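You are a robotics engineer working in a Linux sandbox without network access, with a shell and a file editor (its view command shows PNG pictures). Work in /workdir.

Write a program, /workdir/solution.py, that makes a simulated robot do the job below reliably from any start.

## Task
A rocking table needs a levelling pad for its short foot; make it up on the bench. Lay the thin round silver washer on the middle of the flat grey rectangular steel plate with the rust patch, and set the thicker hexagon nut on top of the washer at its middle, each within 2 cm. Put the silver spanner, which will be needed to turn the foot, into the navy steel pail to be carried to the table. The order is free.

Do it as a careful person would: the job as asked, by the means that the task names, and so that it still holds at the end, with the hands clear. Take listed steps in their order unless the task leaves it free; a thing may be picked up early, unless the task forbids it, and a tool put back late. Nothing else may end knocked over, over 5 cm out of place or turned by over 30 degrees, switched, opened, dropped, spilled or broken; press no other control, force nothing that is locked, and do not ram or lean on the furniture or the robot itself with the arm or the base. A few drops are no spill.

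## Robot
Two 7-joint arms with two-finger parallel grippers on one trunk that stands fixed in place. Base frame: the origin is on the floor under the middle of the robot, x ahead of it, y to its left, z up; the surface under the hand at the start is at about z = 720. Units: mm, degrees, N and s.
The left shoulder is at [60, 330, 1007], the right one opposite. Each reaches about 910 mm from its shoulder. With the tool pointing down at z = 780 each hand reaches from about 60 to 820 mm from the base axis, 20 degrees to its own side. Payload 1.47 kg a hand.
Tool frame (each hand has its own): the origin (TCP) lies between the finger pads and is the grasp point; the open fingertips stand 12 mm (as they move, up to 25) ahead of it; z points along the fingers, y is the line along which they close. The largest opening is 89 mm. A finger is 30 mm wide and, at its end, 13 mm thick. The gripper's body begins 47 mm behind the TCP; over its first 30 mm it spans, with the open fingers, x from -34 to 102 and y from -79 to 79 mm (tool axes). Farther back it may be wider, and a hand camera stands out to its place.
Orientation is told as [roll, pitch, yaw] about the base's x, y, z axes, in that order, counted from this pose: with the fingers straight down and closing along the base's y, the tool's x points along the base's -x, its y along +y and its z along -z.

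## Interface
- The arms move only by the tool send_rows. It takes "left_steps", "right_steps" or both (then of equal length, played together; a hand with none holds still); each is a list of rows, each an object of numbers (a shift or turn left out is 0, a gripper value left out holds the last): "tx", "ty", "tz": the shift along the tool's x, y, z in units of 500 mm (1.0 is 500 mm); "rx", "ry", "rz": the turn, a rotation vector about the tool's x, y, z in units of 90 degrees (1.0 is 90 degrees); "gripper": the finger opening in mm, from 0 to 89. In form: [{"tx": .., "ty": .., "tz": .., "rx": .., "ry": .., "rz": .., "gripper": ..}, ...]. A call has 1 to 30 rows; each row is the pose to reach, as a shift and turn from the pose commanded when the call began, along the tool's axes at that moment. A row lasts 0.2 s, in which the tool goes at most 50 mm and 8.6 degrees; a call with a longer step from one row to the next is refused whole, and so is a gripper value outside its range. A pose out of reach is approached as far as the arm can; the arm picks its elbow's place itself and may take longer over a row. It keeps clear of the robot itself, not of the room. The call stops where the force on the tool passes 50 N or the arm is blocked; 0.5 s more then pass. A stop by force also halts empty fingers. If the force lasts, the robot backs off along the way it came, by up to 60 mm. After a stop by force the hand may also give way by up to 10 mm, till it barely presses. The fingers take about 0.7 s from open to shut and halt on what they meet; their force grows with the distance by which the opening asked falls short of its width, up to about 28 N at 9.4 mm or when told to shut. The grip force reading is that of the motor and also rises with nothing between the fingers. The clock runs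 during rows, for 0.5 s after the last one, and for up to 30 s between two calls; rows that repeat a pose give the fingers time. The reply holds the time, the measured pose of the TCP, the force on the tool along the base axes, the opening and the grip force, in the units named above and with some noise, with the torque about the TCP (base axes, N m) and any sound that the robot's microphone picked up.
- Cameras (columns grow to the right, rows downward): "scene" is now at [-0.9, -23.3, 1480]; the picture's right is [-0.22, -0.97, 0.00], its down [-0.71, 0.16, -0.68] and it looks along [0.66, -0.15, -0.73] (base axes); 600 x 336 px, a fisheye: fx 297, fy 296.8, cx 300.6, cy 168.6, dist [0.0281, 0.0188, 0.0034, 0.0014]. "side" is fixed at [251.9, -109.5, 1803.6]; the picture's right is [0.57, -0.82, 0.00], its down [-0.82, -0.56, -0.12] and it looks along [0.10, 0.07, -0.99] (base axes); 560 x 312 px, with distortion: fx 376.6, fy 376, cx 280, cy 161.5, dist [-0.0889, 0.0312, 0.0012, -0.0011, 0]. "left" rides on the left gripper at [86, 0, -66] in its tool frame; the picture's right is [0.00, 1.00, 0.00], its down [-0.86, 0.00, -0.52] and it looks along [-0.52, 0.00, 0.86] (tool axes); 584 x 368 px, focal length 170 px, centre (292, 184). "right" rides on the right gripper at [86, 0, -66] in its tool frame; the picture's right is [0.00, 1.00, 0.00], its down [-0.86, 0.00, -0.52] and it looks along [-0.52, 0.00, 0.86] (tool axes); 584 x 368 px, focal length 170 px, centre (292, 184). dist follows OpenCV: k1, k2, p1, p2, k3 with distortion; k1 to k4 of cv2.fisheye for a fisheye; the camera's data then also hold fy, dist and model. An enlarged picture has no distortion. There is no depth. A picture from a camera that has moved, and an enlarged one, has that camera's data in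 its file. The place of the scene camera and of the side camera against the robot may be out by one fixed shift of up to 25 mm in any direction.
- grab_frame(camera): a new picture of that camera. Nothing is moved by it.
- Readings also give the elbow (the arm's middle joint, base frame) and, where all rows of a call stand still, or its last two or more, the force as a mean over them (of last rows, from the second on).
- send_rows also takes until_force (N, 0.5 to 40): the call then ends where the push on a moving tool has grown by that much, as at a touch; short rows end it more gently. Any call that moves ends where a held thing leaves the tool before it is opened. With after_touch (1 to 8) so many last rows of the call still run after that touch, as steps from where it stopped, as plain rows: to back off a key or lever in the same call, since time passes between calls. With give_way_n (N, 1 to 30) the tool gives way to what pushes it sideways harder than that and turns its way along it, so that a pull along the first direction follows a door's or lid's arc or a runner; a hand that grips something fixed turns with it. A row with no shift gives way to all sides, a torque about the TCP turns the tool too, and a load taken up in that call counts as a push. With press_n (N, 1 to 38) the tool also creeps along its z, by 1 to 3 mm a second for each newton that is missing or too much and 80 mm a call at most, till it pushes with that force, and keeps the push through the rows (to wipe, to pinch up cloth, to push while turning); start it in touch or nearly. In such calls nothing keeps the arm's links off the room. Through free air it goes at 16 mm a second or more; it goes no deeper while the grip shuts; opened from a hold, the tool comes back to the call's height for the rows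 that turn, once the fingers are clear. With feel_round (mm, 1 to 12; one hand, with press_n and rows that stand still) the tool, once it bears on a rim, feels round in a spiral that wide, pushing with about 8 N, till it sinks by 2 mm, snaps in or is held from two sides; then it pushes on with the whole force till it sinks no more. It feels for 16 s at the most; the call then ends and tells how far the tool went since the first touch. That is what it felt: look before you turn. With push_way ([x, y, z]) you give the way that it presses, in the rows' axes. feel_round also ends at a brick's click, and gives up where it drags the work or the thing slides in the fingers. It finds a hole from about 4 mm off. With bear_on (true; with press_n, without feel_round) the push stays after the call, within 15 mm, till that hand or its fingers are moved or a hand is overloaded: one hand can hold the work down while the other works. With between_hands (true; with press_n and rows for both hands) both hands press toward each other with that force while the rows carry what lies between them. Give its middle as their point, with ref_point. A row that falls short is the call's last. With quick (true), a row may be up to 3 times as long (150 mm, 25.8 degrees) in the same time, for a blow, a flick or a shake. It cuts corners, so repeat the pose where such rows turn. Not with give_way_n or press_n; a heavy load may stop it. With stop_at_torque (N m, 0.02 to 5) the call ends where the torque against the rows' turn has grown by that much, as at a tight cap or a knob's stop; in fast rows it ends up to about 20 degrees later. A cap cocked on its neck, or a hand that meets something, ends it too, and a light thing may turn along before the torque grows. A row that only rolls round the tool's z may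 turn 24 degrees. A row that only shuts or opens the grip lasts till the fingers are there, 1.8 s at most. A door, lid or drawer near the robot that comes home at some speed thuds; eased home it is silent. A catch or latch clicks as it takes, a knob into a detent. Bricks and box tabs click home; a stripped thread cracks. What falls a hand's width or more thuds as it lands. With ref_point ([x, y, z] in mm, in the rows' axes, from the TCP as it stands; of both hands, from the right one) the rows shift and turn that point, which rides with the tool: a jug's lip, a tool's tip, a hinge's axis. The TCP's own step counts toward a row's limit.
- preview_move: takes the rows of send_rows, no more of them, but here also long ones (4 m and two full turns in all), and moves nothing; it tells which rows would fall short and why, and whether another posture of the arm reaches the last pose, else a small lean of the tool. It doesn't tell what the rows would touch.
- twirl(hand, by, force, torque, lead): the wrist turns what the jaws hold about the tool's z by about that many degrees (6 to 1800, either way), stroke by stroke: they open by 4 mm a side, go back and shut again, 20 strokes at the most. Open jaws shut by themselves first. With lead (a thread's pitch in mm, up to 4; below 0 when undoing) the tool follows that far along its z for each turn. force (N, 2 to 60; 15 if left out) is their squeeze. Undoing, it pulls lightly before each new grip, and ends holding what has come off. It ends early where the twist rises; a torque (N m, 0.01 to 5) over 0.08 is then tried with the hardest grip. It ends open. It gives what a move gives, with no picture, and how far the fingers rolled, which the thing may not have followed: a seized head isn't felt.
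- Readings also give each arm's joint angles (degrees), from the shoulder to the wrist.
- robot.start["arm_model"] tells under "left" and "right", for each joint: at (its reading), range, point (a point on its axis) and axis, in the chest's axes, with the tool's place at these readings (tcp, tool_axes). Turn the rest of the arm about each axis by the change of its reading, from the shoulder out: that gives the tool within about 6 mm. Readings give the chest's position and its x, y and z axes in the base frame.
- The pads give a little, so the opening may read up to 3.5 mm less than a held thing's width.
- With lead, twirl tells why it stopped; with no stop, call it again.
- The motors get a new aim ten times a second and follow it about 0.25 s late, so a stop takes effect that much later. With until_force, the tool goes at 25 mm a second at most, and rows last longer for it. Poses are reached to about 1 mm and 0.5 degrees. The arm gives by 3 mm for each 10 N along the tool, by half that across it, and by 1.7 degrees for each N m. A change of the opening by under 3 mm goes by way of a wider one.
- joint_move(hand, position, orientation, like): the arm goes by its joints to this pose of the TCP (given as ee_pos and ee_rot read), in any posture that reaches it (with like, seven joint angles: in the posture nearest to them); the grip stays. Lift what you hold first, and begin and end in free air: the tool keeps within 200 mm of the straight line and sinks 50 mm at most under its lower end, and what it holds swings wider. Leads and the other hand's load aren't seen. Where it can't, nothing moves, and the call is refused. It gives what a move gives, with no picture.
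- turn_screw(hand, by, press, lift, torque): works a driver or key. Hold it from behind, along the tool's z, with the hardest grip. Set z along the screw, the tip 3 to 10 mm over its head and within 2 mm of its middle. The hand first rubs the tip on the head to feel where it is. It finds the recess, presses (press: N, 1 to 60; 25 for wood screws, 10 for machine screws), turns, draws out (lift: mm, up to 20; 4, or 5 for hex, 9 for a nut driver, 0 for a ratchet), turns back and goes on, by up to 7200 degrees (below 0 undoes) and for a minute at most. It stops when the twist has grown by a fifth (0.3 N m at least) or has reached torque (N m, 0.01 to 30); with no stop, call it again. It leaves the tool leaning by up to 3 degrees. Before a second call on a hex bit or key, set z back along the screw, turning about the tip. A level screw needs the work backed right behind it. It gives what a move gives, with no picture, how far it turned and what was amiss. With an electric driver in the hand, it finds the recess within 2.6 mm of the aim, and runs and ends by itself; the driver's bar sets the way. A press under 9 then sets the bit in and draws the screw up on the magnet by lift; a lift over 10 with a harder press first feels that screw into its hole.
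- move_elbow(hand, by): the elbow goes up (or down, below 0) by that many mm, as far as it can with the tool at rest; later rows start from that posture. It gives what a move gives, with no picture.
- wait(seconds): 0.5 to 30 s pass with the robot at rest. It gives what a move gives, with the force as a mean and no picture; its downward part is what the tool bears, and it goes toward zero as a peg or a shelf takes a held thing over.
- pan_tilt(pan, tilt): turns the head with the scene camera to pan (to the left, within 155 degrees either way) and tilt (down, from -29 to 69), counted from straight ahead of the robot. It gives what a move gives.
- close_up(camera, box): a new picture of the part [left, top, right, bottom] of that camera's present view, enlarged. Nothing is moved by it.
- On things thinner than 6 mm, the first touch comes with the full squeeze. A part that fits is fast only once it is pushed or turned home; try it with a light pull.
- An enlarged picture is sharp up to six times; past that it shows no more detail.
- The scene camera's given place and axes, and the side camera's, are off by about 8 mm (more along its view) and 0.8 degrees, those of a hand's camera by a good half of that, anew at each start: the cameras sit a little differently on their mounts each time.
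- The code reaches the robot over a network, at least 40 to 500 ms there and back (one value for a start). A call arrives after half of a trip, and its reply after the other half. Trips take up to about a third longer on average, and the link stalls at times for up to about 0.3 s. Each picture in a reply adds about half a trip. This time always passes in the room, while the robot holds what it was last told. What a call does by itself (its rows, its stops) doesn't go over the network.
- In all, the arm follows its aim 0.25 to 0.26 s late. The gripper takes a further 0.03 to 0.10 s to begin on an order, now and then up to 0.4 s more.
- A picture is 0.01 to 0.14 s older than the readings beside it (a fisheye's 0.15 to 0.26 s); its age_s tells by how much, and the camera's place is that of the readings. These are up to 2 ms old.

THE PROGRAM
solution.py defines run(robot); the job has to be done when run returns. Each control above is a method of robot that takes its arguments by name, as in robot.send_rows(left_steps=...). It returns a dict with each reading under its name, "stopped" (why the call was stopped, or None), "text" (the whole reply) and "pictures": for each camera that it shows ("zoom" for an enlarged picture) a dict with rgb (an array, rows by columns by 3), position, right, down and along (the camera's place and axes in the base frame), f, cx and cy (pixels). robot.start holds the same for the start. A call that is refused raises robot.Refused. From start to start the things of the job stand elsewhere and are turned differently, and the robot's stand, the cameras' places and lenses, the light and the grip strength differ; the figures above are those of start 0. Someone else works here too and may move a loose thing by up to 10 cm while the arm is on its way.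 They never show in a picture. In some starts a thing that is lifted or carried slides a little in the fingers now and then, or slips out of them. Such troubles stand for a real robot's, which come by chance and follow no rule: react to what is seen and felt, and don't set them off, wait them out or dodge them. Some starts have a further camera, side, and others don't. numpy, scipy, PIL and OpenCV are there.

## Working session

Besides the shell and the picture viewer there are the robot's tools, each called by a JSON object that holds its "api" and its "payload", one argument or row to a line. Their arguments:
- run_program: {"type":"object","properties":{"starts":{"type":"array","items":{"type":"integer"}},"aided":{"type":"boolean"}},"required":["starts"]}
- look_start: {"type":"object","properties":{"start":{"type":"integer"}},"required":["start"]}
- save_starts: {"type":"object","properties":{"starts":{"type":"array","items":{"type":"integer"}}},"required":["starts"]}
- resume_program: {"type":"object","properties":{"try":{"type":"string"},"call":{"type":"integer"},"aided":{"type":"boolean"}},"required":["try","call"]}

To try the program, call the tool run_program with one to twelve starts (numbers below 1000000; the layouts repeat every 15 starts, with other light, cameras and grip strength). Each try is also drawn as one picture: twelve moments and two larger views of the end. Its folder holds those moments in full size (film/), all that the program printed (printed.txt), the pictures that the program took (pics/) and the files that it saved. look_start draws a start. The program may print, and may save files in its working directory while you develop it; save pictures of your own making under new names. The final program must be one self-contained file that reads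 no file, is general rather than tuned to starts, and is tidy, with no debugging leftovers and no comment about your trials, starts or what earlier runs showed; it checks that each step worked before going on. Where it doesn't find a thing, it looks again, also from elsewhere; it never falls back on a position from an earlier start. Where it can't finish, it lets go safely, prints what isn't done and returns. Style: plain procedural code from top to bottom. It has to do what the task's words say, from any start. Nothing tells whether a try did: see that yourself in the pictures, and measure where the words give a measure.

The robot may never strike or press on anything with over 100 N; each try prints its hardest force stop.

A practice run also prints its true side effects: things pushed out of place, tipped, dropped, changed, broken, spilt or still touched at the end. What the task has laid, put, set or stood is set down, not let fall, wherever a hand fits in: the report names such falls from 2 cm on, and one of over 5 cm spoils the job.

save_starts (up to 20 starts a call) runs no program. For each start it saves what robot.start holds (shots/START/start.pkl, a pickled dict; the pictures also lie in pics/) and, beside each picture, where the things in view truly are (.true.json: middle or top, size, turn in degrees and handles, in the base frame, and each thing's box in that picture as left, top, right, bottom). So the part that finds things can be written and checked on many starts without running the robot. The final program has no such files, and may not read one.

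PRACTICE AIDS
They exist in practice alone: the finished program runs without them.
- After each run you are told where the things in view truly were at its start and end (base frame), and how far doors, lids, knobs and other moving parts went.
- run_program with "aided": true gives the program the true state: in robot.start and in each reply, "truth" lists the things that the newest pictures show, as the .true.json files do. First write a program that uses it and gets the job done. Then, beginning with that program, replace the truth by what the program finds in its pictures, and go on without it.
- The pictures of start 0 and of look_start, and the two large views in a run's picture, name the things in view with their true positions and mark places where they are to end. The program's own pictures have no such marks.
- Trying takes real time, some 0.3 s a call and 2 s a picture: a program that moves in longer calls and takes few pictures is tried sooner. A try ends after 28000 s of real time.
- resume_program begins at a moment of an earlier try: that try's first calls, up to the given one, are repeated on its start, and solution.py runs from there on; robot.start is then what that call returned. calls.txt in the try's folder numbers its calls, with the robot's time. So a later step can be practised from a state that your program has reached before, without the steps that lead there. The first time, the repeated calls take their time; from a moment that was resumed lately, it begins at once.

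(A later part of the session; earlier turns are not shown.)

```bash
cd /workdir && cat dev/mk.sh && sed -n 1,330p dev/main.py
```

```text
#!/bin/sh
cd /workdir
if [ "$1" = debug ]; then cat dev/main.py dev/debug_tail.py > solution.py; else cp dev/main.py solution.py; fi
python3 -m pyflakes solution.py 2>/dev/null; python3 -c "import ast;ast.parse(open('/workdir/solution.py').read())"; wc -l solution.py
"""Put the spanner into the pail, and stack washer and nut on the middle of the plate.

Units are mm, degrees and N in the base frame. The fingers always point straight
down; a hand's heading is the direction of its tool x axis, where its camera sits.
A step that does not work raises RuntimeError and is tried again from a fresh look.
"""
import cv2
import numpy as np
from scipy.optimize import least_squares
from scipy.spatial.transform import Rotation

BENCH = 720.0
TRAVEL = 935.0          # the fingers clear the pail's rim at this height
HIGH = 1015.0           # here even a dangling spanner clears it
HOVER = 50.0            # the fingers stop this far above a thing for a last look
SIDE = {"left": 1, "right": -1}
SHOULDER = {"left": np.array([60.0, 330.0]), "right": np.array([60.0, -330.0])}
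PARKING = {"left": np.array([320.0, 380.0]), "right": np.array([320.0, -380.0])}
PLAIN_POSTURE = [0, -20, 0, 110, 0, 90, 0]
REACH = (210.0, 690.0)  # distance from the shoulder at which a hand works on the bench
WORK_AREA = np.array([[130.0, -600.0], [820.0, 500.0]])
PLATE_THICKNESS, WASHER_THICKNESS, PAIL_FLOOR = 5.0, 2.5, 4.0

# Ground plans, as a rectangle's half length and half width and a rounding about it.
PLAN = {"washer": (0, 0, 12), "nut": (0, 0, 9.5), "plate": (49, 24, 11),
        "spanner": (73, 0, 15), "pail": (0, 0, 100)}

# The hand's body, knuckles and camera seen from above, in the tool frame.
HAND_PLAN = np.array([(x, side * y) for side in (1, -1) for x, y in (
    (-52, 0), (-50, 14), (-45, 27), (-36, 50), (0, 67), (36, 50), (75, 16), (110, 16))])

# opening: on the approach; closing: the openings asked for, one after the other;
# held: widths that mean a good grip; press: how far the tool goes on from the touch;
# lift: how far over the bench it is carried off; every: the step between headings that suit it;
# ahead: where the thing's middle may lie along the tool's x, the best place first.
# The thin washer needs a light grip. The spanner is held off its middle, so that the
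# camera too fits into the pail, and on the ring's side, where its shaft does not taper.
GRIP = {
    "washer": dict(opening=36, closing=(32, 28, 24, 20), held=(21.8, 26), press=1.0,
                   lift=30, every=10, ahead=(0, 4, -4, 7, -7)),
    "nut": dict(opening=29, closing=(24, 20, 16, 12, 7), held=(13.5, 20), press=-2.0,
                lift=18, every=60, ahead=(0, 4, -4, 8, -8)),
    "spanner": dict(opening=28, closing=(22, 18, 14, 10, 6, 0), held=(9, 19), press=0.5,
                    lift=25, every=360, ahead=(30,)),
}


# ---------------------------------------------------------------- plane geometry

def require(condition, complaint):
    if not condition:
        raise RuntimeError(complaint)


def wrap(angle):
    return (angle + 180) % 360 - 180


def turn(angle):
    c, s = np.cos(np.radians(angle)), np.sin(np.radians(angle))
    return np.array([[c, -s], [s, c]])


def unit(angle):
    return turn(angle)[:, 0]


def bearing(start, end):
    dx, dy = np.subtract(end, start)
    return np.degrees(np.arctan2(dy, dx))


def distance(a, b):
    return float(np.linalg.norm(np.subtract(a, b)))


def arc(x, y, radius, first=0, last=360, corners=73):
    angles = np.radians(np.linspace(first, last, corners))
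    return np.column_stack([x + radius * np.cos(angles), y + radius * np.sin(angles)])


def outline(spacing, *lines):
    """Rows of x, y and line direction, evenly spaced along the given polylines."""
    rows = []
    for line in map(np.array, lines):
        way = np.r_[0, np.cumsum(np.linalg.norm(np.diff(line, axis=0), axis=1))]
        marks = np.linspace(0, way[-1], int(way[-1] / spacing) + 2)
        points = np.column_stack([np.interp(marks, way, column) for column in line.T])
        dx, dy = np.diff(points, axis=0).T
        rows.append(np.column_stack([(points[1:] + points[:-1]) / 2,
                                     np.degrees(np.arctan2(dy, dx))]))
    return np.vstack(rows)


# ---------------------------------------------------------------- what things look like

WASHER_RIM = outline(0.6, arc(0, 0, 12))
WASHER_HOLE = outline(0.6, arc(0, 0, 6.5))
NUT_HEXAGON = outline(0.6, arc(0, 0, 9.35, corners=7))
NUT_HOLE = outline(0.6, arc(0, 0, 4.3))
PLATE_EDGE = outline(1.2, np.vstack([arc(49, 24, 11, 0, 90), arc(-49, 24, 11, 90, 180),
                                     arc(-49, -24, 11, 180, 270), arc(49, -24, 11, 270, 360),
                                     [(60, 24)]]), arc(48, 0, 4.3), arc(-48, 0, 4.3))
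SPANNER_SHAFT = outline(1.2, [(-66, -6), (0, -6.2), (40, -8), (62, -11)],
                        [(-66, 6), (-30, 5), (40, 5.4), (60, 7.5)])
SPANNER_HEAD = outline(1.2, [(62, -11), (66, -13.3), (72, -14.8), (78, -13.8), (83, -10.5),
                             (86.5, -4.5), (72.5, -7.2), (68.5, -3), (67.5, 1), (69, 5.8),
                             (82.5, 9.8), (79, 13.2), (73, 14.5), (67, 13), (60, 7.5)])
SPANNER_RING = outline(1.2, arc(-77.3, 0.5, 10.3, 35, 325), arc(-77.3, 0.5, 7))
PAIL_RIM = outline(1.4, arc(0, 0, 92.1), arc(0, 0, 99.6))

# Between the fingers the camera sees the nut's near side too, and only part of the spanner.
NUT_FOOT = outline(0.6, [(4.7, -8.1), (11.3, -8.1), (16, 0), (11.3, 8.1), (4.7, 8.1)])
SHAFT_IN_VIEW = SPANNER_SHAFT[SPANNER_SHAFT[:, 0] > -10]
HEAD_IN_VIEW = SPANNER_HEAD[SPANNER_HEAD[:, 0] < 76]

# parts: outlines that must all show; top: their height above the thing's floor;
# grain: mm a pixel for the rough search; lies: mirrorings and turns tried besides;
# sure, weak and faint: the least score for a thing at a new place, at an expected one,
# and at one where it has only just been seen.
SHAPE = {
    "washer": dict(parts=[WASHER_RIM, WASHER_HOLE], top=2.5, grain=0.7,
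                   sure=0.58, weak=0.45, faint=0.3),
    "nut": dict(parts=[NUT_HEXAGON, NUT_HOLE], top=7.5, grain=0.6, angles=range(0, 60, 15),
                sure=0.52, weak=0.4, faint=0.25),
    "plate": dict(parts=[PLATE_EDGE], top=5, grain=1.6, angles=range(0, 180, 4),
                  sure=0.6, weak=0.42),
    "spanner": dict(parts=[SPANNER_SHAFT, np.vstack([SPANNER_HEAD, SPANNER_RING])], top=5,
                    grain=1.6, angles=range(0, 180, 3), sure=0.6, weak=0.4, faint=0.3,
                    lies=[(1, 0), (-1, 0), (1, 180), (-1, 180)]),
    "pail": dict(parts=[PAIL_RIM], top=148, grain=1.8, sure=0.5, weak=0.27),
    "washer rim": dict(parts=[WASHER_RIM], top=2.5, grain=0.6, weak=0.45),
    "nut hole": dict(parts=[NUT_HOLE], top=7.5, grain=0.5, weak=0.6),
    "held washer": dict(parts=[WASHER_RIM, WASHER_HOLE], top=2.5, grain=0.7, weak=0.25),
    "held nut": dict(parts=[np.vstack([NUT_HEXAGON, NUT_HOLE, NUT_FOOT])], top=7.5, grain=0.6,
                     angles=[-6, 0, 6], weak=0.25),
    "held spanner": dict(parts=[SHAFT_IN_VIEW, HEAD_IN_VIEW], top=5, grain=1.0,
                         angles=range(-6, 7, 2), lies=[(1, 0), (-1, 0)], weak=0.45),
}


# ---------------------------------------------------------------- pictures

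def corrected(picture, mount):
    """A picture with its camera's pose, put right by the mount's shift and turn."""
    frame = np.column_stack([picture["right"], picture["down"], picture["along"]])
    return dict(rgb=np.asarray(picture["rgb"]), f=picture["f"],
                middle=np.array([picture["cx"], picture["cy"]]),
                eye=picture["position"] + frame @ mount[:3],
                frame=frame @ Rotation.from_rotvec(mount[3:], degrees=True).as_matrix())


def to_pixel(view, xy, z):
    local = (np.insert(np.asarray(xy, float), 2, z, axis=-1) - view["eye"]) @ view["frame"]
    return view["middle"] + view["f"] * local[..., :2] / np.maximum(local[..., 2:], 1e-3)


def to_plane(view, pixels, z):
    rays = np.insert((pixels - view["middle"]) / view["f"], 2, 1, axis=-1) @ view["frame"].T
    return view["eye"][:2] + rays[..., :2] * (z - view["eye"][2]) / np.minimum(rays[..., 2:], -1e-3)


def top_view(view, low, high, z, grain):
    """The level plane at height z as seen from above, in log shades, and what of it is in view."""
    grid = np.dstack(np.meshgrid(*[np.arange(a, b + grain, grain) for a, b in zip(low, high)]))
    pixels = (to_pixel(view, grid, z) - 0.5).astype(np.float32)
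    seen = ((pixels >= 0) & (pixels <= np.array(view["rgb"].shape[1::-1]) - 1)).all(axis=2)
    rgb = cv2.remap(view["rgb"], pixels, None, cv2.INTER_LINEAR, borderMode=cv2.BORDER_REPLICATE)
    return np.log(rgb.astype(np.float32) + 12), seen


def edge_field(view, low, high, z, grain):
    """Edge directions as doubled angles, since bare metal may show brighter or darker."""
    shade, seen = top_view(view, low, high, z, grain)
    shade = cv2.GaussianBlur(shade, (0, 0), 1.0)
    gx = cv2.Sobel(shade, cv2.CV_32F, 1, 0, scale=1 / 8)
    gy = cv2.Sobel(shade, cv2.CV_32F, 0, 1, scale=1 / 8)
    weight = seen / ((gx * gx + gy * gy).mean(axis=2) + 0.002)
    return np.dstack([(gy * gy - gx * gx).mean(axis=2) * weight,
                      (-2 * gx * gy).mean(axis=2) * weight]).astype(np.float32)


def turned(part, angle):
    """An outline's points after a turn, and its directions as doubled angles."""
    twice = np.radians(2 * (part[:, 2] + angle))
    return part[:, :2] @ turn(angle).T, np.column_stack([np.cos(twice), np.sin(twice)])


def extent(name):
    return max(np.hypot(part[:, 0], part[:, 1]).max() for part in SHAPE[name]["parts"])


def joint_score(scores):
    return (np.mean(scores, axis=0) + np.min(scores, axis=0)) / 2


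def rough_matches(view, name, low, high, z, heading=0):
    """The three likeliest places of a shape in an area, as score, place and angle."""
    shape = SHAPE[name]
    grain, angles = shape["grain"], heading + np.array(shape.get("angles", [0]))
    half = int(extent(name) / grain) + 2
    field = edge_field(view, low - half * grain, high + half * grain, z, grain)
    maps = []
    for angle in angles:
        scores = []
        for part in shape["parts"]:
            points, ways = turned(part, angle)
            cols, rows = np.round(points / grain).astype(int).T + half
            stencil = np.zeros((2 * half + 1, 2 * half + 1, 2), np.float32)
            np.add.at(stencil, (rows, cols), ways / len(ways))
            scores.append(cv2.matchTemplate(field, stencil, cv2.TM_CCORR))
        maps.append(joint_score(scores))
    best, which = np.max(maps, axis=0), np.argmax(maps, axis=0)
    matches = []
    for _ in range(3):
        _, score, _, (col, row) = cv2.minMaxLoc(best)
        matches.append((score, low + grain * np.array([col, row]), angles[which[row, col]]))
        cv2.circle(best, (col, row), half // 2, -1, -1)
    return matches


def fine_match(view, name, xy, angle, z):
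    """Score, place and angle of the best fit near a rough match."""
    shape, size = SHAPE[name], extent(name)
    grain = 0.38 * shape["grain"]
    low = xy - size - 12
    field = edge_field(view, low, xy + size + 12, z, grain)
    shifts = np.mgrid[-2:3, -2:3].reshape(2, -1).T
    twists = np.arange(-2, 3) if "angles" in shape else np.zeros(1)
    fits = []
    for face, about in shape.get("lies", [(1, 0)]):
        fit = (0, xy, angle + about)
        for step in grain * np.array([2.5, 1.5, 1.0, 0.5]):
            places, trials = fit[1] + step * shifts, []
            for trial in fit[2] + twists * np.degrees(step / size):
                scores = []
                for part in shape["parts"]:
                    points, ways = turned(part * [1, face, face], trial)
                    cells = ((places[:, None] + points - low) / grain).astype(np.float32)
                    edges = cv2.remap(field, cells, None, cv2.INTER_LINEAR)
                    scores.append((edges * ways).sum(axis=2).mean(axis=1))
                score = joint_score(scores)
                trials.append((score.max(), places[score.argmax()], trial))
            fit = max(trials, key=lambda found: found[0])
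        fits.append(fit)
    return max(fits, key=lambda found: found[0])


def best_match(view, name, xy, radius, z, heading=0):
    rough = rough_matches(view, name, xy - radius, xy + radius, z, heading)
    return max((fine_match(view, name, place, angle, z) for score, place, angle in rough
                if score >= min(rough[0][0], 0.8 * rough[0][0])), key=lambda found: found[0])


def texture_pairs(views, low, high, slack):
    """Pixels at which two views show the same patch of the bench top."""
    maps = []
    for view in views:
        shade, seen = top_view(view, low, high, BENCH, 1.0)
        grey = shade.mean(axis=2)
        detail = cv2.GaussianBlur(grey, (0, 0), 1) - cv2.GaussianBlur(grey, (0, 0), 6)
        maps.append((np.clip(detail, -0.12, 0.12), seen))
    (first, first_seen), (second, second_seen) = maps
    half, border, pairs = 20, 20 + slack, []
    for row in range(border, first.shape[0] - border, half):
        for col in range(border, first.shape[1] - border, half):
            patch = np.s_[row - half:row + half + 1, col - half:col + half + 1]
            if not (first_seen[patch].all() and second_seen[patch].all()):
                continue
            window = second[row - border:row + border + 1, col - border:col + border + 1]
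            score = cv2.matchTemplate(window, first[patch], cv2.TM_CCOEFF_NORMED)
            _, best, _, (x, y) = cv2.minMaxLoc(score)
            if best > 0.6 and 0 < x < 2 * slack and 0 < y < 2 * slack:
                before, after = score[[y, y - 1], [x - 1, x]], score[[y, y + 1], [x + 1, x]]
                peak = (before - after) / (2 * (before + after - 2 * best) - 1e-9) + [x, y] - slack
                pairs.append([(col, row), peak + (col, row)])
    places = low + np.reshape(pairs, (-1, 2, 2))
    return to_pixel(views[0], places[:, 0], BENCH), to_pixel(views[1], places[:, 1], BENCH)


def mount_misfit(mount, pictures, pairs):
    views = [corrected(picture, mount) for picture in pictures]
    gaps = [(to_plane(views[a], in_a, BENCH) - to_plane(views[b], in_b, BENCH)).ravel()
            for (a, b), (in_a, in_b) in pairs.items()]
    return np.concatenate(gaps + [mount / [10, 10, 10, 1, 1, 1]])


def fit_mount(pictures, middle):
    """The camera's error that makes all views of the bench agree, and how many patches do."""
    mount = np.zeros(6)
    for slack in (40, 6):
        views = [corrected(picture, mount) for picture in pictures]
        pairs = {(a, b): texture_pairs([views[a], views[b]], middle - 180 - slack,
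                                       middle + 180 + slack, slack)
                 for b in range(len(views)) for a in range(b)}
        for scale in (4, 1, 0.4):
            mount = least_squares(mount_misfit, mount, args=(pictures, pairs),
                                  loss="cauchy", f_scale=scale).x
    gaps = np.linalg.norm(mount_misfit(mount, pictures, pairs)[:-6].reshape(-1, 2), axis=1)
    return mount, int((gaps < 1).sum())


# ---------------------------------------------------------------- moving

def pose_in(reading, hand):
    turned_by = Rotation.from_euler("xyz", reading[hand + "_ee_rot"], degrees=True).as_matrix()
    return np.array(reading[hand + "_ee_pos"], float), turned_by @ np.diag([-1.0, 1.0, -1.0])


def stance(job, hand):
    """A hand's place on the ground plan, its height and its heading."""
    position, axes = pose_in(job["reading"], hand)
    return position[:2], position[2], np.degrees(np.arctan2(axes[1, 0], axes[0, 0]))


def outward(hand, xy):
    return bearing(SHOULDER[hand], xy)


def way_to(job, hand, xy, z, heading, step):
    """Poses along a straight line; the wrist turns the way that keeps off its end stop."""
    here, height, facing = stance(job, hand)
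    xy = np.asarray(xy, float)
    wrist = outward(hand, here) + SIDE[hand] * job["reading"][hand + "_joint angles"][6]
    first = np.array([*here, height, wrist + wrap(facing - wrist)])
    last = np.array([*xy, z, first[3]])
    if heading is not None:
        last[3] += wrap(heading - facing)
        if abs(last[3] - outward(hand, xy)) > 185:
            last[3] = outward(hand, xy) + wrap(heading - outward(hand, xy))
```

```bash
cd /workdir && sed -n 330,640p dev/main.py
```

```text
            last[3] = outward(hand, xy) + wrap(heading - outward(hand, xy))
    count = max(1, distance(first[:3], last[:3]) / step, abs(last[3] - first[3]) / 7.5)
    return np.linspace(first, last, int(np.ceil(count)) + 1)[1:]


def send(job, hand, rows, **options):
    job["reading"] = job["robot"].send_rows(**{hand + "_steps": rows}, **options)
    return not job["reading"]["stopped"]


def follow(job, hand, poses, opening=None, **options):
    """Go through the poses; False if the arm was stopped on the way."""
    for first in range(0, len(poses), 22):
        position, axes = pose_in(job["reading"], hand)
        rows = []
        for x, y, z, heading in poses[first:first + 22]:
            c, s = unit(heading)
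            wanted = np.array([[c, s, 0], [s, -c, 0], [0, 0, -1]])
            shift = axes.T @ ([x, y, z] - position) / 500
            twist = Rotation.from_matrix(axes.T @ wanted).as_rotvec(degrees=True) / 90
            rows.append(dict(zip(("tx", "ty", "tz", "rx", "ry", "rz"), map(float, [*shift, *twist]))))
            if opening is not None:
                rows[-1]["gripper"] = opening
        if not send(job, hand, rows, **options):
            return False
    return True


def move(job, hand, xy, z, heading=None, opening=None, step=35):
    for _ in range(2):
        done = follow(job, hand, way_to(job, hand, xy, z, heading, step), opening)
        require(done, f"the {hand} hand {job['reading']['stopped']}")
        here, height, _ = stance(job, hand)
        if distance([*here, height], [*xy, z]) < 7:
            return
    raise RuntimeError(f"the {hand} hand fell short of its aim")


def rise(job, hand, z=TRAVEL):
    here, height, _ = stance(job, hand)
    if height < z - 5:
        move(job, hand, here, z, step=20)


def park(job, hand):
    if distance(stance(job, hand)[0], PARKING[hand]) > 10:
        rise(job, hand)
        move(job, hand, PARKING[hand], HIGH, outward(hand, PARKING[hand]))


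def fly(job, hand, xy, z, heading, opening=None):
    """Go to a pose at or above travel height, with the other hand out of the way."""
    park(job, "right" if hand == "left" else "left")
    rise(job, hand)
    move(job, hand, xy, z, heading, opening)


def feel_down(job, hand, xy, z, force=3.0):
    """Sink till a touch, slowly near the expected height z; gives how far above z it ended."""
    free = True
    if stance(job, hand)[1] > z + 13:
        free = follow(job, hand, way_to(job, hand, xy, z + 10, None, 8), until_force=force + 1)
    if free:
        follow(job, hand, way_to(job, hand, xy, z - 7, None, 1.8), until_force=force)
    return stance(job, hand)[1] - z


def tip_ahead(opening):
    """How far the fingertips stand ahead of the TCP; they swing on links 50 mm long."""
    return np.sqrt(50 ** 2 - (opening / 2 - 10.5) ** 2) - 24.6


def holds(job, hand, name):
    least, most = GRIP[name]["held"]
    return least < job["reading"][hand + "_width"] < most and job["reading"][hand + "_finger_force"] > 3


def let_go(job, hand):
    opening = min(89.0, job["reading"][hand + "_width"] + 11)
    send(job, hand, [{"gripper": opening}] * 3)
    job["load"] = None
    here, height, _ = stance(job, hand)
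    move(job, hand, here, height + 25, step=8)


# ---------------------------------------------------------------- room to work in

def gap(job, name, points):
    """Distance of points from a thing's ground plan, below zero inside it."""
    if name not in job["places"]:
        return np.full(np.shape(points)[:-1], np.inf)
    xy, angle = job["places"][name]
    beyond = np.abs((points - xy) @ turn(angle)) - PLAN[name][:2]
    return (np.linalg.norm(np.maximum(beyond, 0), axis=-1)
            + np.minimum(beyond.max(axis=-1), 0) - PLAN[name][2])


def pail_gap(job, xy, heading):
    return gap(job, "pail", xy + HAND_PLAN @ turn(heading).T).min()


def supports(job, name, xy):
    """What a thing at this place rests on, apart from the bench, with the thicknesses."""
    below = {"washer": {"plate": PLATE_THICKNESS}, "spanner": {"pail": PAIL_FLOOR},
             "nut": {"plate": PLATE_THICKNESS, "washer": WASHER_THICKNESS}}.get(name, {})
    return {other: thickness for other, thickness in below.items() if gap(job, other, xy) < 0}


def floor_under(job, name, xy):
    return BENCH + sum(supports(job, name, xy).values())


def hand_for(*places):
    """The hand that best reaches all these places."""
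    return min(SIDE, key=lambda hand: max(distance(xy, SHOULDER[hand]) for xy in places))


def pose_cost(job, hand, xy, heading):
    """How badly a low pose suits the wrist, the arm's reach and the pail's nearness."""
    twist = abs(wrap(heading - outward(hand, xy)))
    span = distance(xy, SHOULDER[hand])
    return (0.2 * twist + 30 * max(0, twist - 150) + 5 * max(0, REACH[0] - span, span - REACH[1])
            + 0.5 * max(0, 35 - pail_gap(job, xy, heading)) ** 2)


def plan_grip(job, hand, name):
    """TCP place and heading for gripping a thing, with the fingers clear of its neighbours."""
    xy, angle = job["places"][name]
    grip = GRIP[name]
    across = np.linspace(grip["held"][0] / 2, grip["opening"] / 2 + 8, 4)
    tips = np.array([(x, side * y) for x in (-15, -7, 0, 7, 15) for y in across for side in (1, -1)])
    neighbours = [other for other in PLAN if other != name and other not in supports(job, name, xy)]
    plans = []
    for heading in angle + np.arange(0, 360, grip["every"]):
        for ahead in grip["ahead"]:
            spot = xy - ahead * unit(heading)
            room = min(gap(job, other, spot + tips @ turn(heading).T).min() for other in neighbours)
            repeats = sum(other == name and distance(place, xy) < 8 and abs(wrap(2 * (tried - heading))) < 50
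                          for other, place, tried in job["missed"])
            cost = (pose_cost(job, hand, spot, heading) + 40 * max(0, 3 - room)
                    + 3 * abs(ahead - grip["ahead"][0]) + 40 * repeats)
            plans.append((cost, spot, heading))
    return min(plans, key=lambda plan: plan[0])[1:]


def go_low(job, hand, xy, z, heading, opening=None):
    """Go to a pose near the bench: straight if the pail leaves room, else over its rim."""
    require(pail_gap(job, xy, heading) > 2, "the pail leaves no room for the hand")
    require(distance(xy, SHOULDER[hand]) > 187, f"the {hand} arm cannot fold so far")
    way = way_to(job, hand, xy, z, heading, 10)
    gaps = [pail_gap(job, pose[:2], pose[3]) if pose[2] < TRAVEL - 10 else np.inf for pose in way]
    if min(gaps) < min(20, gaps[0] - 2, gaps[-1] - 2):
        fly(job, hand, xy, TRAVEL, heading, opening)
    move(job, hand, xy, z, heading, opening, step=25)


# ---------------------------------------------------------------- looking

def enlarged(job, hand, box):
    picture = job["robot"].close_up(camera=hand, box=[int(edge) for edge in box])["pictures"]["zoom"]
    return corrected(picture, job["mounts"][hand])


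def view_of(job, hand, xy, z, radius):
    """An enlarged picture of a level disc, as far as the hand's camera sees it."""
    start = job["robot"].start
    view = corrected(start["pictures"][hand], job["mounts"][hand])
    (was, was_axes), (now, now_axes) = pose_in(start, hand), pose_in(job["reading"], hand)
    since = now_axes @ was_axes.T
    view.update(eye=now + since @ (view["eye"] - was), frame=since @ view["frame"])
    size = np.array(view["rgb"].shape[1::-1])
    pixels = np.clip(to_pixel(view, arc(*xy, radius), z), 0, size)
    half = size / 2 * np.clip((np.ptp(pixels, axis=0) / size).max(), 1 / 6, 1)
    middle = np.clip((pixels.min(axis=0) + pixels.max(axis=0)) / 2, half, size - half)
    return enlarged(job, hand, [*(middle - half), *(middle + half)])


def look(job, hand, name, xy, radius, floor, least="weak", heading=0):
    """Place and angle of a shape within a radius of xy, or None."""
    z = floor + SHAPE[name]["top"]
    view = view_of(job, hand, xy, z, radius + extent(name) + 3)
    score, place, angle = best_match(view, name, xy, radius, z, heading)
    if name == "plate" and not rusty(view, place, z):
        return None
    return (place, angle) if score >= SHAPE[name][least] else None


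def rusty(view, xy, z):
    shade, _ = top_view(view, xy - 32, xy + 32, z, 1.0)
    redness = cv2.GaussianBlur(shade[..., 0] - shade[..., 2], (0, 0), 1.5)
    return np.percentile(redness, 95) - np.percentile(redness, 15) > 0.08


def track(job, hand, name, xy, least="weak"):
    """Look for a thing at about xy and note its place."""
    found = look(job, hand, name, xy, 14, floor_under(job, name, xy), least)
    if found:
        job["places"][name] = found
    return found


def seen_from_above(job, hand, name, xy, z):
    """Bring a hand's camera over xy; True if the thing is plainly there."""
    heading = outward(hand, xy)
    span = np.clip(distance(xy, SHOULDER[hand]) - 45, *REACH)
    x, y = SHOULDER[hand] + span * unit(heading)
    fly(job, hand, (np.clip(x, 230, 670), y), z, heading, 36)
    return bool(track(job, hand, name, xy, "weak" if supports(job, name, xy) else "sure"))


def likely_places(job, hand, name, view, low, high):
    """Where something in a wide view still resembles the thing at a closer look."""
    z = BENCH + SHAPE[name]["top"]
    corners = to_plane(view, np.array([(0, 0), (0, 1), (1, 0), (1, 1)]) * view["rgb"].shape[1::-1], z)
    low = np.max([low, corners.min(axis=0), WORK_AREA[0]], axis=0)
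    high = np.min([high, corners.max(axis=0), WORK_AREA[1]], axis=0)
    if (high <= low).any():
        return []
    looks = [look(job, hand, name, xy, 14, floor_under(job, name, xy))
             for score, xy, _ in rough_matches(view, name, low, high, z) if score > 0.25]
    return [found[0] for found in looks if found]


def search(job, name, hand):
    """Search the whole bench for a thing, from one lookout after another."""
    other = "right" if hand == "left" else "left"
    boxes = [(0, 0, 584, 368)] + [(left, top, left + 222, top + 140)
                                  for top in (0, 95) for left in (181, 40, 322)]
    dismissed = []
    for x, y, heading in ((480, 130, 0), (340, 300, -130), (620, 250, 20), (330, 0, 0)):
        for searcher in (hand, other):
            for box in boxes:
                fly(job, searcher, (x, y * SIDE[searcher]), 1050, heading * SIDE[searcher], 89)
                for xy in likely_places(job, searcher, name, enlarged(job, searcher, box), *WORK_AREA):
                    if any(distance(xy, old) < 15 for old in dismissed):
                        continue
                    if seen_from_above(job, hand_for(xy), name, xy, HIGH):
                        return
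                    dismissed.append(xy)
    raise LookupError(f"the {name} is nowhere to be seen")


def find(job, name, hand):
    """Get a thing's present place from above; it may have been moved since it was last seen."""
    z = HIGH if name == "pail" else TRAVEL
    for _ in range(3):
        if name not in job["places"]:
            search(job, name, hand)
        xy = job["places"][name][0]
        if seen_from_above(job, hand, name, xy, z):
            return job["places"][name][0]
        view = view_of(job, hand, xy, BENCH + SHAPE[name]["top"], 125 + extent(name))
        for nearby in likely_places(job, hand, name, view, xy - 125, xy + 125):
            if seen_from_above(job, hand, name, nearby, z):
                return job["places"][name][0]
        del job["places"][name]
    raise RuntimeError(f"the {name} is not found again from above")


def measure_mount(job, hand, middle):
    """How a hand's camera sits on its mount, from three views of the bench about a middle."""
    side, pictures = SIDE[hand], []
    for (dx, dy), z, heading in (((0, 0), 1000, 180), ((-20, 70), 950, -100), ((0, -50), 960, -10)):
        fly(job, hand, middle + (dx, dy * side), z, heading * side, 89)
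        pictures.append(job["robot"].close_up(camera=hand, box=[117, 5, 467, 225])["pictures"]["zoom"])
    mount, agreeing = fit_mount(pictures, middle)
    require(agreeing >= 60, f"the {hand} camera's views of the bench do not agree")
    return mount


# ---------------------------------------------------------------- handling

def between_fingers(job, hand, name, ahead, floor):
    """How far ahead of the TCP a thing's middle lies, or None if it is not seen there."""
    here, _, heading = stance(job, hand)
    seen = look(job, hand, "held " + name, here + ahead * unit(heading), 12, floor, heading=heading)
    if not seen:
        return None
    ahead, aside = (seen[0] - here) @ turn(heading)
    return ahead if abs(aside) < 6 else None


def slide_spanner(job, hand, hub, nearest):
    """Slide the spanner away from a hub under the fingertips, which keep `nearest` from the hub."""
    xy, angle = job["places"]["spanner"]
    shaft = xy + np.outer(np.linspace(-75, 75, 21), unit(angle))
    point = min(shaft, key=lambda at: distance(at, xy) + 20 * max(0, nearest - 10 - distance(at, hub)))
    away = bearing(hub, point)
    start = hub + max(distance(point, hub), nearest) * unit(away)
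    end = start + 50 * unit(away)
    heading = min(away + np.arange(0, 360, 10),
                  key=lambda way: pose_cost(job, hand, start, way) + pose_cost(job, hand, end, way))
    z = BENCH + SHAPE["spanner"]["top"] + tip_ahead(4)
    go_low(job, hand, start, z + HOVER, heading, 4)
    require(abs(feel_down(job, hand, start, z)) < 7, "the fingertips did not meet the spanner")
    follow(job, hand, way_to(job, hand, end, stance(job, hand)[1], heading, 4), press_n=7)
    job["places"]["spanner"] = (xy + end - start, angle)


def reach_round(job, hand, name, spot, heading):
    """Stand the open fingers round a thing and tell how far ahead it lies; None if it has moved."""
    xy = job["places"][name][0]
    opening, floor = GRIP[name]["opening"], floor_under(job, name, xy)
    z = floor + tip_ahead(opening)
    go_low(job, hand, spot, z + HOVER, heading, opening)
    job["missed"].append((name, xy, heading))
    seen = track(job, hand, name, xy, "faint")
    if not seen or distance(seen[0], xy) > 4:
        return None
    above = feel_down(job, hand, spot + seen[0] - xy, z)
    planned = (xy - spot) @ unit(heading)
```

```bash
cd /workdir && sed -n 640,960p dev/main.py
```

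```text
    planned = (xy - spot) @ unit(heading)
    ahead = between_fingers(job, hand, name, planned, floor)
    if ahead is None or abs(ahead - planned) > 6:
        return None
    require(above < 8, f"the fingers met something beside the {name}")
    return ahead


def approach(job, name, goal):
    """Get the fingers of a hand that also reaches the goal round a thing, making room if need be."""
    for _ in range(5):
        hand = hand_for(job["places"][name][0], goal)
        if hand != hand_for(find(job, name, hand), goal):
            continue
        spot, heading = plan_grip(job, hand, name)
        if name == "spanner" and pail_gap(job, spot, heading) < 10:
            slide_spanner(job, hand, job["places"]["pail"][0], 158)
        elif name == "spanner" and distance(spot, SHOULDER[hand]) < REACH[0]:
            slide_spanner(job, hand, SHOULDER[hand], 202)
        else:
            ahead = reach_round(job, hand, name, spot, heading)
            if ahead is not None:
                return hand, ahead
    raise RuntimeError(f"the fingers do not get round the {name}")


def pick(job, name, goal):
    """Grip a thing and lift it a little; gives the hand that holds it."""
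    hand, ahead = approach(job, name, goal)
    grip, xy = GRIP[name], job["places"][name][0]
    floor = floor_under(job, name, xy)
    press = grip["press"] - supports(job, name, xy).get("washer", 0)
    if stance(job, hand)[1] > floor + tip_ahead(grip["opening"]) + 3:
        press = max(press, 0)
    openings = [grip["opening"]] * 2 + list(grip["closing"]) + [grip["closing"][-1]] * 3
    send(job, hand, [{"tz": press / 500, "gripper": opening} for opening in openings])
    here, height, heading = stance(job, hand)
    job["load"] = dict(name=name, hand=hand, ahead=ahead, origin=(here, height, heading),
                       hang=height - floor)
    require(holds(job, hand, name), f"the fingers did not get hold of the {name}")
    move(job, hand, here, BENCH + grip["lift"] + height - floor, step=8)
    require(holds(job, hand, name), f"the {name} slipped out on lifting")
    job["missed"].pop()
    return hand


def measure_load(job):
    """How far ahead of the TCP the held thing's middle is now; it may have slid."""
    load = job["load"]
    hand, name = load["hand"], load["name"]
    require(holds(job, hand, name), f"the {name} slipped out")
    ahead = between_fingers(job, hand, name, load["ahead"], stance(job, hand)[1] - load["hang"])
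    if ahead is not None:
        load["ahead"] = ahead
    return load["ahead"]


def check_base(job, hand, base):
    """The exact place of what the load is to go onto or into."""
    xy = job["places"][base][0]
    seen = track(job, hand, base, xy)
    require(seen and distance(seen[0], xy) < 8, f"the {base} is no longer in its place")
    return seen[0]


def carry_over(job, xy):
    """Bring the held part a little short of xy, where the camera sees past it."""
    load = job["load"]
    hand = load["hand"]
    _, height, facing = stance(job, hand)
    heading = min(facing + np.arange(0, 360, 10),
                  key=lambda way: max(pose_cost(job, hand, xy - short * unit(way), way) for short in (0, 30))
                  + 0.3 * abs(wrap(way - facing)))
    go_low(job, hand, xy - 30 * unit(heading), height, heading)


def set_down(job, xy):
    """Lower the held part till it touches, with its middle at xy, and let go."""
    load = job["load"]
    hand, name = load["hand"], load["name"]
    heading, z = stance(job, hand)[2], floor_under(job, name, xy) + load["hang"]
    spot = xy - measure_load(job) * unit(heading)
    move(job, hand, spot, z + 11, heading, step=15)
    above = feel_down(job, hand, spot, z, force=2.5)
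    require(holds(job, hand, name), f"the {name} slipped out")
    require(above < 7, f"something is in the way of the {name}")
    job["places"][name] = (xy, 0.0)
    let_go(job, hand)


def stack(job, name, base):
    """Set the washer on the plate, or the nut on the washer."""
    hand = pick(job, name, job["places"][base][0])
    carry_over(job, job["places"][base][0])
    set_down(job, check_base(job, hand, base))


def set_nut_aside(job):
    """Take the nut off the plate, to a free place on the robot's side of it."""
    middle = job["places"]["plate"][0]
    spots = arc(*middle, 105, 120, 240, 13)
    room = np.min([gap(job, name, spots) - (50 if name == "pail" else 0) for name in PLAN], axis=0)
    xy = spots[np.argmax(np.minimum(room, 40) - np.maximum(0, 330 - spots[:, 0]))]
    pick(job, "nut", xy)
    carry_over(job, xy)
    set_down(job, xy)


def stow_spanner(job):
    """Lay the spanner flat on the pail's floor, with the hand inside the pail."""
    xy = job["places"]["pail"][0]
    hand = pick(job, "spanner", xy)
    heading, z = outward(hand, xy), BENCH + PAIL_FLOOR + job["load"]["hang"]
    spot = xy - measure_load(job) * unit(heading)
    rise(job, hand, HIGH)
    move(job, hand, spot, HIGH, heading)
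    for _ in range(3):
        move(job, hand, spot, TRAVEL, heading, step=20)
        xy, ahead = check_base(job, hand, "pail"), measure_load(job)
        require(22 < ahead < 38, "the spanner has slid too far for the hand to fit into the pail")
        spot = xy - ahead * unit(heading)
        move(job, hand, spot, TRAVEL - 15, heading)
        above = feel_down(job, hand, spot, z)
        if 4 < above < 35 and holds(job, hand, "spanner"):
            above = feel_down(job, hand, spot, z, force=7)
        require(holds(job, hand, "spanner"), "the spanner slipped out")
        if above < 12:
            job["places"]["spanner"] = (xy, heading)
            let_go(job, hand)
            return
    raise RuntimeError("the spanner does not go down into the pail")


# ---------------------------------------------------------------- after a mishap

def put_back(job):
    """Set down what is still held where it came from, or note where it was lost."""
    load = job["load"]
    hand, name = load["hand"], load["name"]
    xy, z, heading = load["origin"]
    here, _, facing = stance(job, hand)
    if not holds(job, hand, name):
        job["places"][name] = (here + load["ahead"] * unit(facing), facing)
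    else:
        clear = HIGH if name == "spanner" else TRAVEL
        rise(job, hand, clear)
        move(job, hand, xy, clear, heading)
        move(job, hand, xy, z + HOVER, heading, step=20)
        feel_down(job, hand, xy, z)
    let_go(job, hand)


def back_off(job):
    if job["load"]:
        put_back(job)
    for hand in SIDE:
        park(job, hand)


def untangle(job):
    """Bring arms that no longer follow their rows back to a plain posture, by their joints."""
    for hand in SIDE:
        here, height, _ = stance(job, hand)
        if height < TRAVEL - 10 and distance(here, SHOULDER[hand]) < REACH[0] + 15:
            move(job, hand, here + 30 * unit(outward(hand, here)), height + 15, step=10)
            rise(job, hand)
        if stance(job, hand)[1] > TRAVEL - 10:
            job["reading"] = job["robot"].joint_move(
                hand=hand, position=[*PARKING[hand], HIGH], orientation=[0, 0, 180], like=PLAIN_POSTURE)
    back_off(job)


def get_clear(job, reason=None):
    """End with both hands empty and parked."""
    if reason:
        print(f"At {job['reading']['time']:.0f} s: {reason}.")
    for remedy in (back_off, back_off, untangle):
        try:
            return remedy(job)
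        except (RuntimeError, job["robot"].Refused) as trouble:
            print(f"While getting clear: {trouble}.")


# ---------------------------------------------------------------- checking

def locate(job, name, hand):
    if name not in job["places"]:
        search(job, name, hand)
    return job["places"][name][0]


def spanner_to_stow(job):
    """The spanner, unless it is seen to lie in the pail; then None."""
    hand = hand_for(locate(job, "pail", "right"))
    pail = find(job, "pail", hand)
    inside = look(job, hand, "spanner", pail, 30, BENCH + PAIL_FLOOR)
    if not inside:
        return "spanner"
    job["places"]["spanner"] = inside
    return None


def part_to_stack(job):
    """The part of the pad that is not yet in its place, or None."""
    hand = hand_for(locate(job, "plate", "left"))
    middle = find(job, "plate", hand)
    top = BENCH + PLATE_THICKNESS
    nut = look(job, hand, "nut hole", middle, 22, top + WASHER_THICKNESS)
    washer = look(job, hand, "washer rim" if nut else "washer", middle, 16, top)
    for name, seen in (("washer", washer), ("nut", nut)):
        if seen:
            job["places"][name] = seen
    if not washer or distance(washer[0], middle) > (15 if nut else 7):
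        return "washer"
    if not nut or distance(nut[0], washer[0]) > 5:
        return "nut"
    print(f"The washer is {distance(washer[0], middle):.0f} mm off the plate's middle, "
          f"the nut {distance(nut[0], washer[0]):.0f} mm off the washer's.")
    return None


# ---------------------------------------------------------------- the job

def put_in_place(job, name):
    if name == "spanner":
        locate(job, "spanner", "right")
        stow_spanner(job)
    elif name == "nut":
        locate(job, "nut", "left")
        stack(job, "nut", "washer")
    elif distance(locate(job, "nut", "left"), job["places"]["plate"][0]) < 35:
        set_nut_aside(job)
    else:
        locate(job, "washer", "left")
        stack(job, "washer", "plate")


def work(job, misplaced, tries):
    """Look what is out of place and move it, till a look shows that all is right."""
    for tries_left in range(tries, -1, -1):
        try:
            name = misplaced(job)
            if name is None:
                return True
            if tries_left:
                put_in_place(job, name)
        except (RuntimeError, LookupError, job["robot"].Refused) as trouble:
            get_clear(job, trouble)
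            if isinstance(trouble, LookupError):
                break
    return False


def calibrate(job, hand):
    for x, y in ((400.0, 150.0), (430.0, 200.0), (450.0, 100.0)):
        try:
            job["mounts"][hand] = measure_mount(job, hand, np.array([x, y * SIDE[hand]]))
            return
        except (RuntimeError, job["robot"].Refused) as trouble:
            get_clear(job, trouble)


def run(robot):
    job = dict(robot=robot, reading=robot.start, places={}, load=None, missed=[],
               mounts={hand: np.zeros(6) for hand in SIDE})
    calibrate(job, "left")
    calibrate(job, "right")
    stowed = work(job, spanner_to_stow, 8)
    stacked = work(job, part_to_stack, 12)
    get_clear(job)
    print("The spanner is in the pail." if stowed else "Not done: the spanner is not in the pail.")
    print("The pad is made up." if stacked else "Not done: washer and nut are not stacked on the plate.")
```

```bash
cd /workdir && cat dev/q9.py; cat dev/lay.py | head -40; cat dev/scen_near.py; cat dev/debug_tail.py
```

```text
import sys;sys.path.insert(0,'dev')
import numpy as np, main as S
from lay import layouts
rng=np.random.default_rng(0)
for name in('spanner','nut','washer'):
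    tot=[];
    for k,L in enumerate(layouts()):
        bad=n=0;reach=0;tight=0;room=0
        while n<(200 if name=='spanner' else 40):
            p=L[name][0]+S.unit(rng.uniform(0,360))*rng.uniform(50,100);a=L[name][1]+rng.uniform(-20,20)
            if p[0]<215: continue
            job=dict(places=dict(L),missed=[])
            pts=np.array([p+S.unit(a)*q for q in (np.linspace(-73,73,21) if name=='spanner' else [0])])
            if min(S.gap(job,o,pts).min()-S.PLAN[name][2] for o in L if o!=name)<15: continue
            job['places'][name]=(p,a);n+=1
            if name!='spanner': del job['places']['spanner']
            hand=S.hand_for(p,L['pail' if name=='spanner' else 'plate'][0])
            spot,h=S.plan_grip(job,hand,name)
            g=S.pail_gap(job,spot,h)
            bad+=g<=3;tight+=3<g<12
            reach+=S.distance(spot,S.SHOULDER[hand])<195
        tot.append((bad/n,tight/n,reach/n))
    print(name,np.round(np.mean(tot,0),3),np.round([t[0] for t in tot],2))
import json,glob,numpy as np
R={'washer':'washer','nut':'nut','spanner':'spanner','steel hanger plate':'plate','navy steel pail':'pail'}
def layouts():
    out=[]
    for k in range(15):
        d={}
        for f in glob.glob(f'/workdir/shots/{k}/**/*.true.json',recursive=True):
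            for o in json.load(open(f))['things']:
                if o['name'] in R: d[R[o['name']]]=(np.array(o['centre'][:2]),o['yaw'])
        out.append(d)
    return out


from_lay = [(351,204),(399,180),(401,227),(370,352),(435,169),(412,233),(356,198),(334,109),(397,240),(376,130),(425,214),(264,133),(348,286),(326,254),(324,125)]
def _shove(job, hand, name, hub, want):
    """press on the thing and slide it toward the hub till its middle is `want` from it"""
    xy = find(job, name, hand)
    away = unit(bearing(hub, xy)); d = distance(xy, hub)
    if name != "spanner": return
    if hub[0] > 100:
        # push it with the side of the fingertips
        heading = bearing(hub, xy); start = xy + 32 * away; end = hub + (want + 22) * away
        go_low(job, hand, start, 795, heading, 4); feel_down(job, hand, start, BENCH + tip_ahead(4))
        move(job, hand, end, stance(job, hand)[1] + 1.5, heading, step=5)
        move(job, hand, end + 10 * away, 790, heading, step=10)
        job["places"][name] = (hub + want * away, 0); xy = find(job, name, hand)
        print("pushed to", xy.round(), "angle", round(job["places"][name][1]), "from hub", round(distance(xy, hub)), "t", job["reading"]["time"]); return
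    start = xy + (13 if hub[0] > 100 else 12) * away; end = start - (d - want) * away
    heading = min(bearing(hub, xy) + np.arange(0, 360, 10), key=lambda way: pose_cost(job, hand, start, way) + pose_cost(job, hand, end, way))
    z = BENCH + SHAPE[name]["top"] + tip_ahead(4)
    go_low(job, hand, start, z + HOVER, heading, 4)
    feel_down(job, hand, start, z)
    follow(job, hand, way_to(job, hand, end, stance(job, hand)[1], heading, 4), press_n=7)
    here, h, _ = stance(job, hand)
    move(job, hand, here + 10 * away, h + 30, step=10)
    job["places"][name] = (xy + end - start, 0)
    xy = find(job, name, hand)
    print("shoved", name, "to", xy.round(), "angle", round(job["places"][name][1]), "from hub", round(distance(xy, hub)), "wanted", want, "t", job["reading"]["time"])
def _lay(job, name, xy, angle):
    hand = pick(job, name, xy)
    spot = xy - measure_load(job) * unit(angle)
    go_low(job, hand, spot, stance(job, hand)[1], angle)
    set_down(job, xy)
    return hand
def run(robot):
    job = dict(robot=robot, reading=robot.start, places={}, load=None, missed=[], mounts={hand: np.zeros(6) for hand in SIDE})
    calibrate(job, "left"); calibrate(job, "right")
    T = {t["name"]: t for t in robot.start["truth"]}
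    k = int(np.argmin([distance(T["washer"]["centre"][:2], l) for l in from_lay]))
    pail = locate(job, "pail", "right")
    kind, name, b, twist, want = {
        0: ("pail", "spanner", 180, 90, 132), 1: ("pail", "spanner", 200, -90, 135), 2: ("pail", "spanner", -130, 90, 132),
        4: ("pail", "spanner", -150, -70, 150), 14: ("pail", "spanner", 170, 105, 145), 5: ("pail", "nut", 130, 0, 158),
        6: ("sh", "spanner", 10, 90, 192), 7: ("sh", "spanner", 20, -90, 190), 11: ("sh", "spanner", 20, 90, 192),
        12: ("sh", "washer", -20, 0, 192), 13: ("sh", "nut", -25, 0, 193), 8: ("sh", "spanner", 25, 50, 215)}[k]
    if k == 8:
        hand = "left"; b = -12
        try:
            fly(job, hand, SHOULDER[hand] + 240 * unit(b), TRAVEL, b + 135, 28)
            for r in (228, 210, 203, 196, 190, 185, 180):
                move(job, hand, SHOULDER[hand] + r * unit(b), 800, b + 135, step=25)
                follow(job, hand, way_to(job, hand, SHOULDER[hand] + r * unit(b), 750, b + 135, 12))
        except RuntimeError as e:
            get_clear(job, f"setup {e} at {r}")
        print(stance(job, hand)); return
    for attempt in range(3):
        try:
            locate(job, name, "right" if name == "spanner" else "left")
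            hub = pail if kind == "pail" else SHOULDER["right" if name == "spanner" else "left"]
            hand = _lay(job, name, hub + (want if name != "spanner" else 190 if kind == "pail" else 245) * unit(b), b + twist)
            _shove(job, hand, name, hub, want)
            break
        except RuntimeError as e:
            get_clear(job, f"setup {e}")
    get_clear(job)
    print("stowed", work(job, spanner_to_stow, 8) if name == "spanner" else work(job, part_to_stack, 12))
    get_clear(job)


# ======================= development logging (not part of the final program)
import pickle as _pickle, inspect as _inspect
_L = dict(calls=[], matches=[], npic=0, truth=None, job=None)
class _Proxy:
    def __init__(s, r):
        s._r = r; s.start = r.start; s.Refused = r.Refused
    def __getattr__(s, n):
        f = getattr(s._r, n)
        def g(**k):
            out = f(**k)
            if n == "close_up": _L["npic"] += 1
            if out.get("truth"): _L["truth"] = out["truth"]
            rec = {a: b for a, b in out.items() if a not in ("pictures", "text")}
            rec["call"] = n; rec["npic"] = _L["npic"]
            rec["opts"] = {a: (b if not a.endswith("_steps") else (len(b), b[-1])) for a, b in k.items()}
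            rec["stack"] = [fr.function for fr in _inspect.stack(0)[1:9] if fr.function in globals()]
            rec["text"] = out.get("text", "")[:600]
            _L["calls"].append(rec)
            return out
        return g
_best_match = best_match
def best_match(view, name, xy, radius, z, heading=0):
    r = _best_match(view, name, xy, radius, z, heading)
    _L["matches"].append(dict(view={k: v for k, v in view.items() if k != "rgb"}, npic=_L["npic"], name=name, xy=np.array(xy), radius=radius, z=z,
                              result=r, truth=_L["truth"], ncall=len(_L["calls"]),
                              stack=[fr.function for fr in _inspect.stack(0)[1:9] if fr.function in globals()]))
    return r
_fit_mount = fit_mount
def fit_mount(pictures, middle):
    r = _fit_mount(pictures, middle); _L.setdefault("mounts", []).append(r); return r
_run = run
def run(robot):
    try:
        _run(_Proxy(robot))
    finally:
        _pickle.dump(_L, open("debug.pkl", "wb"))
```

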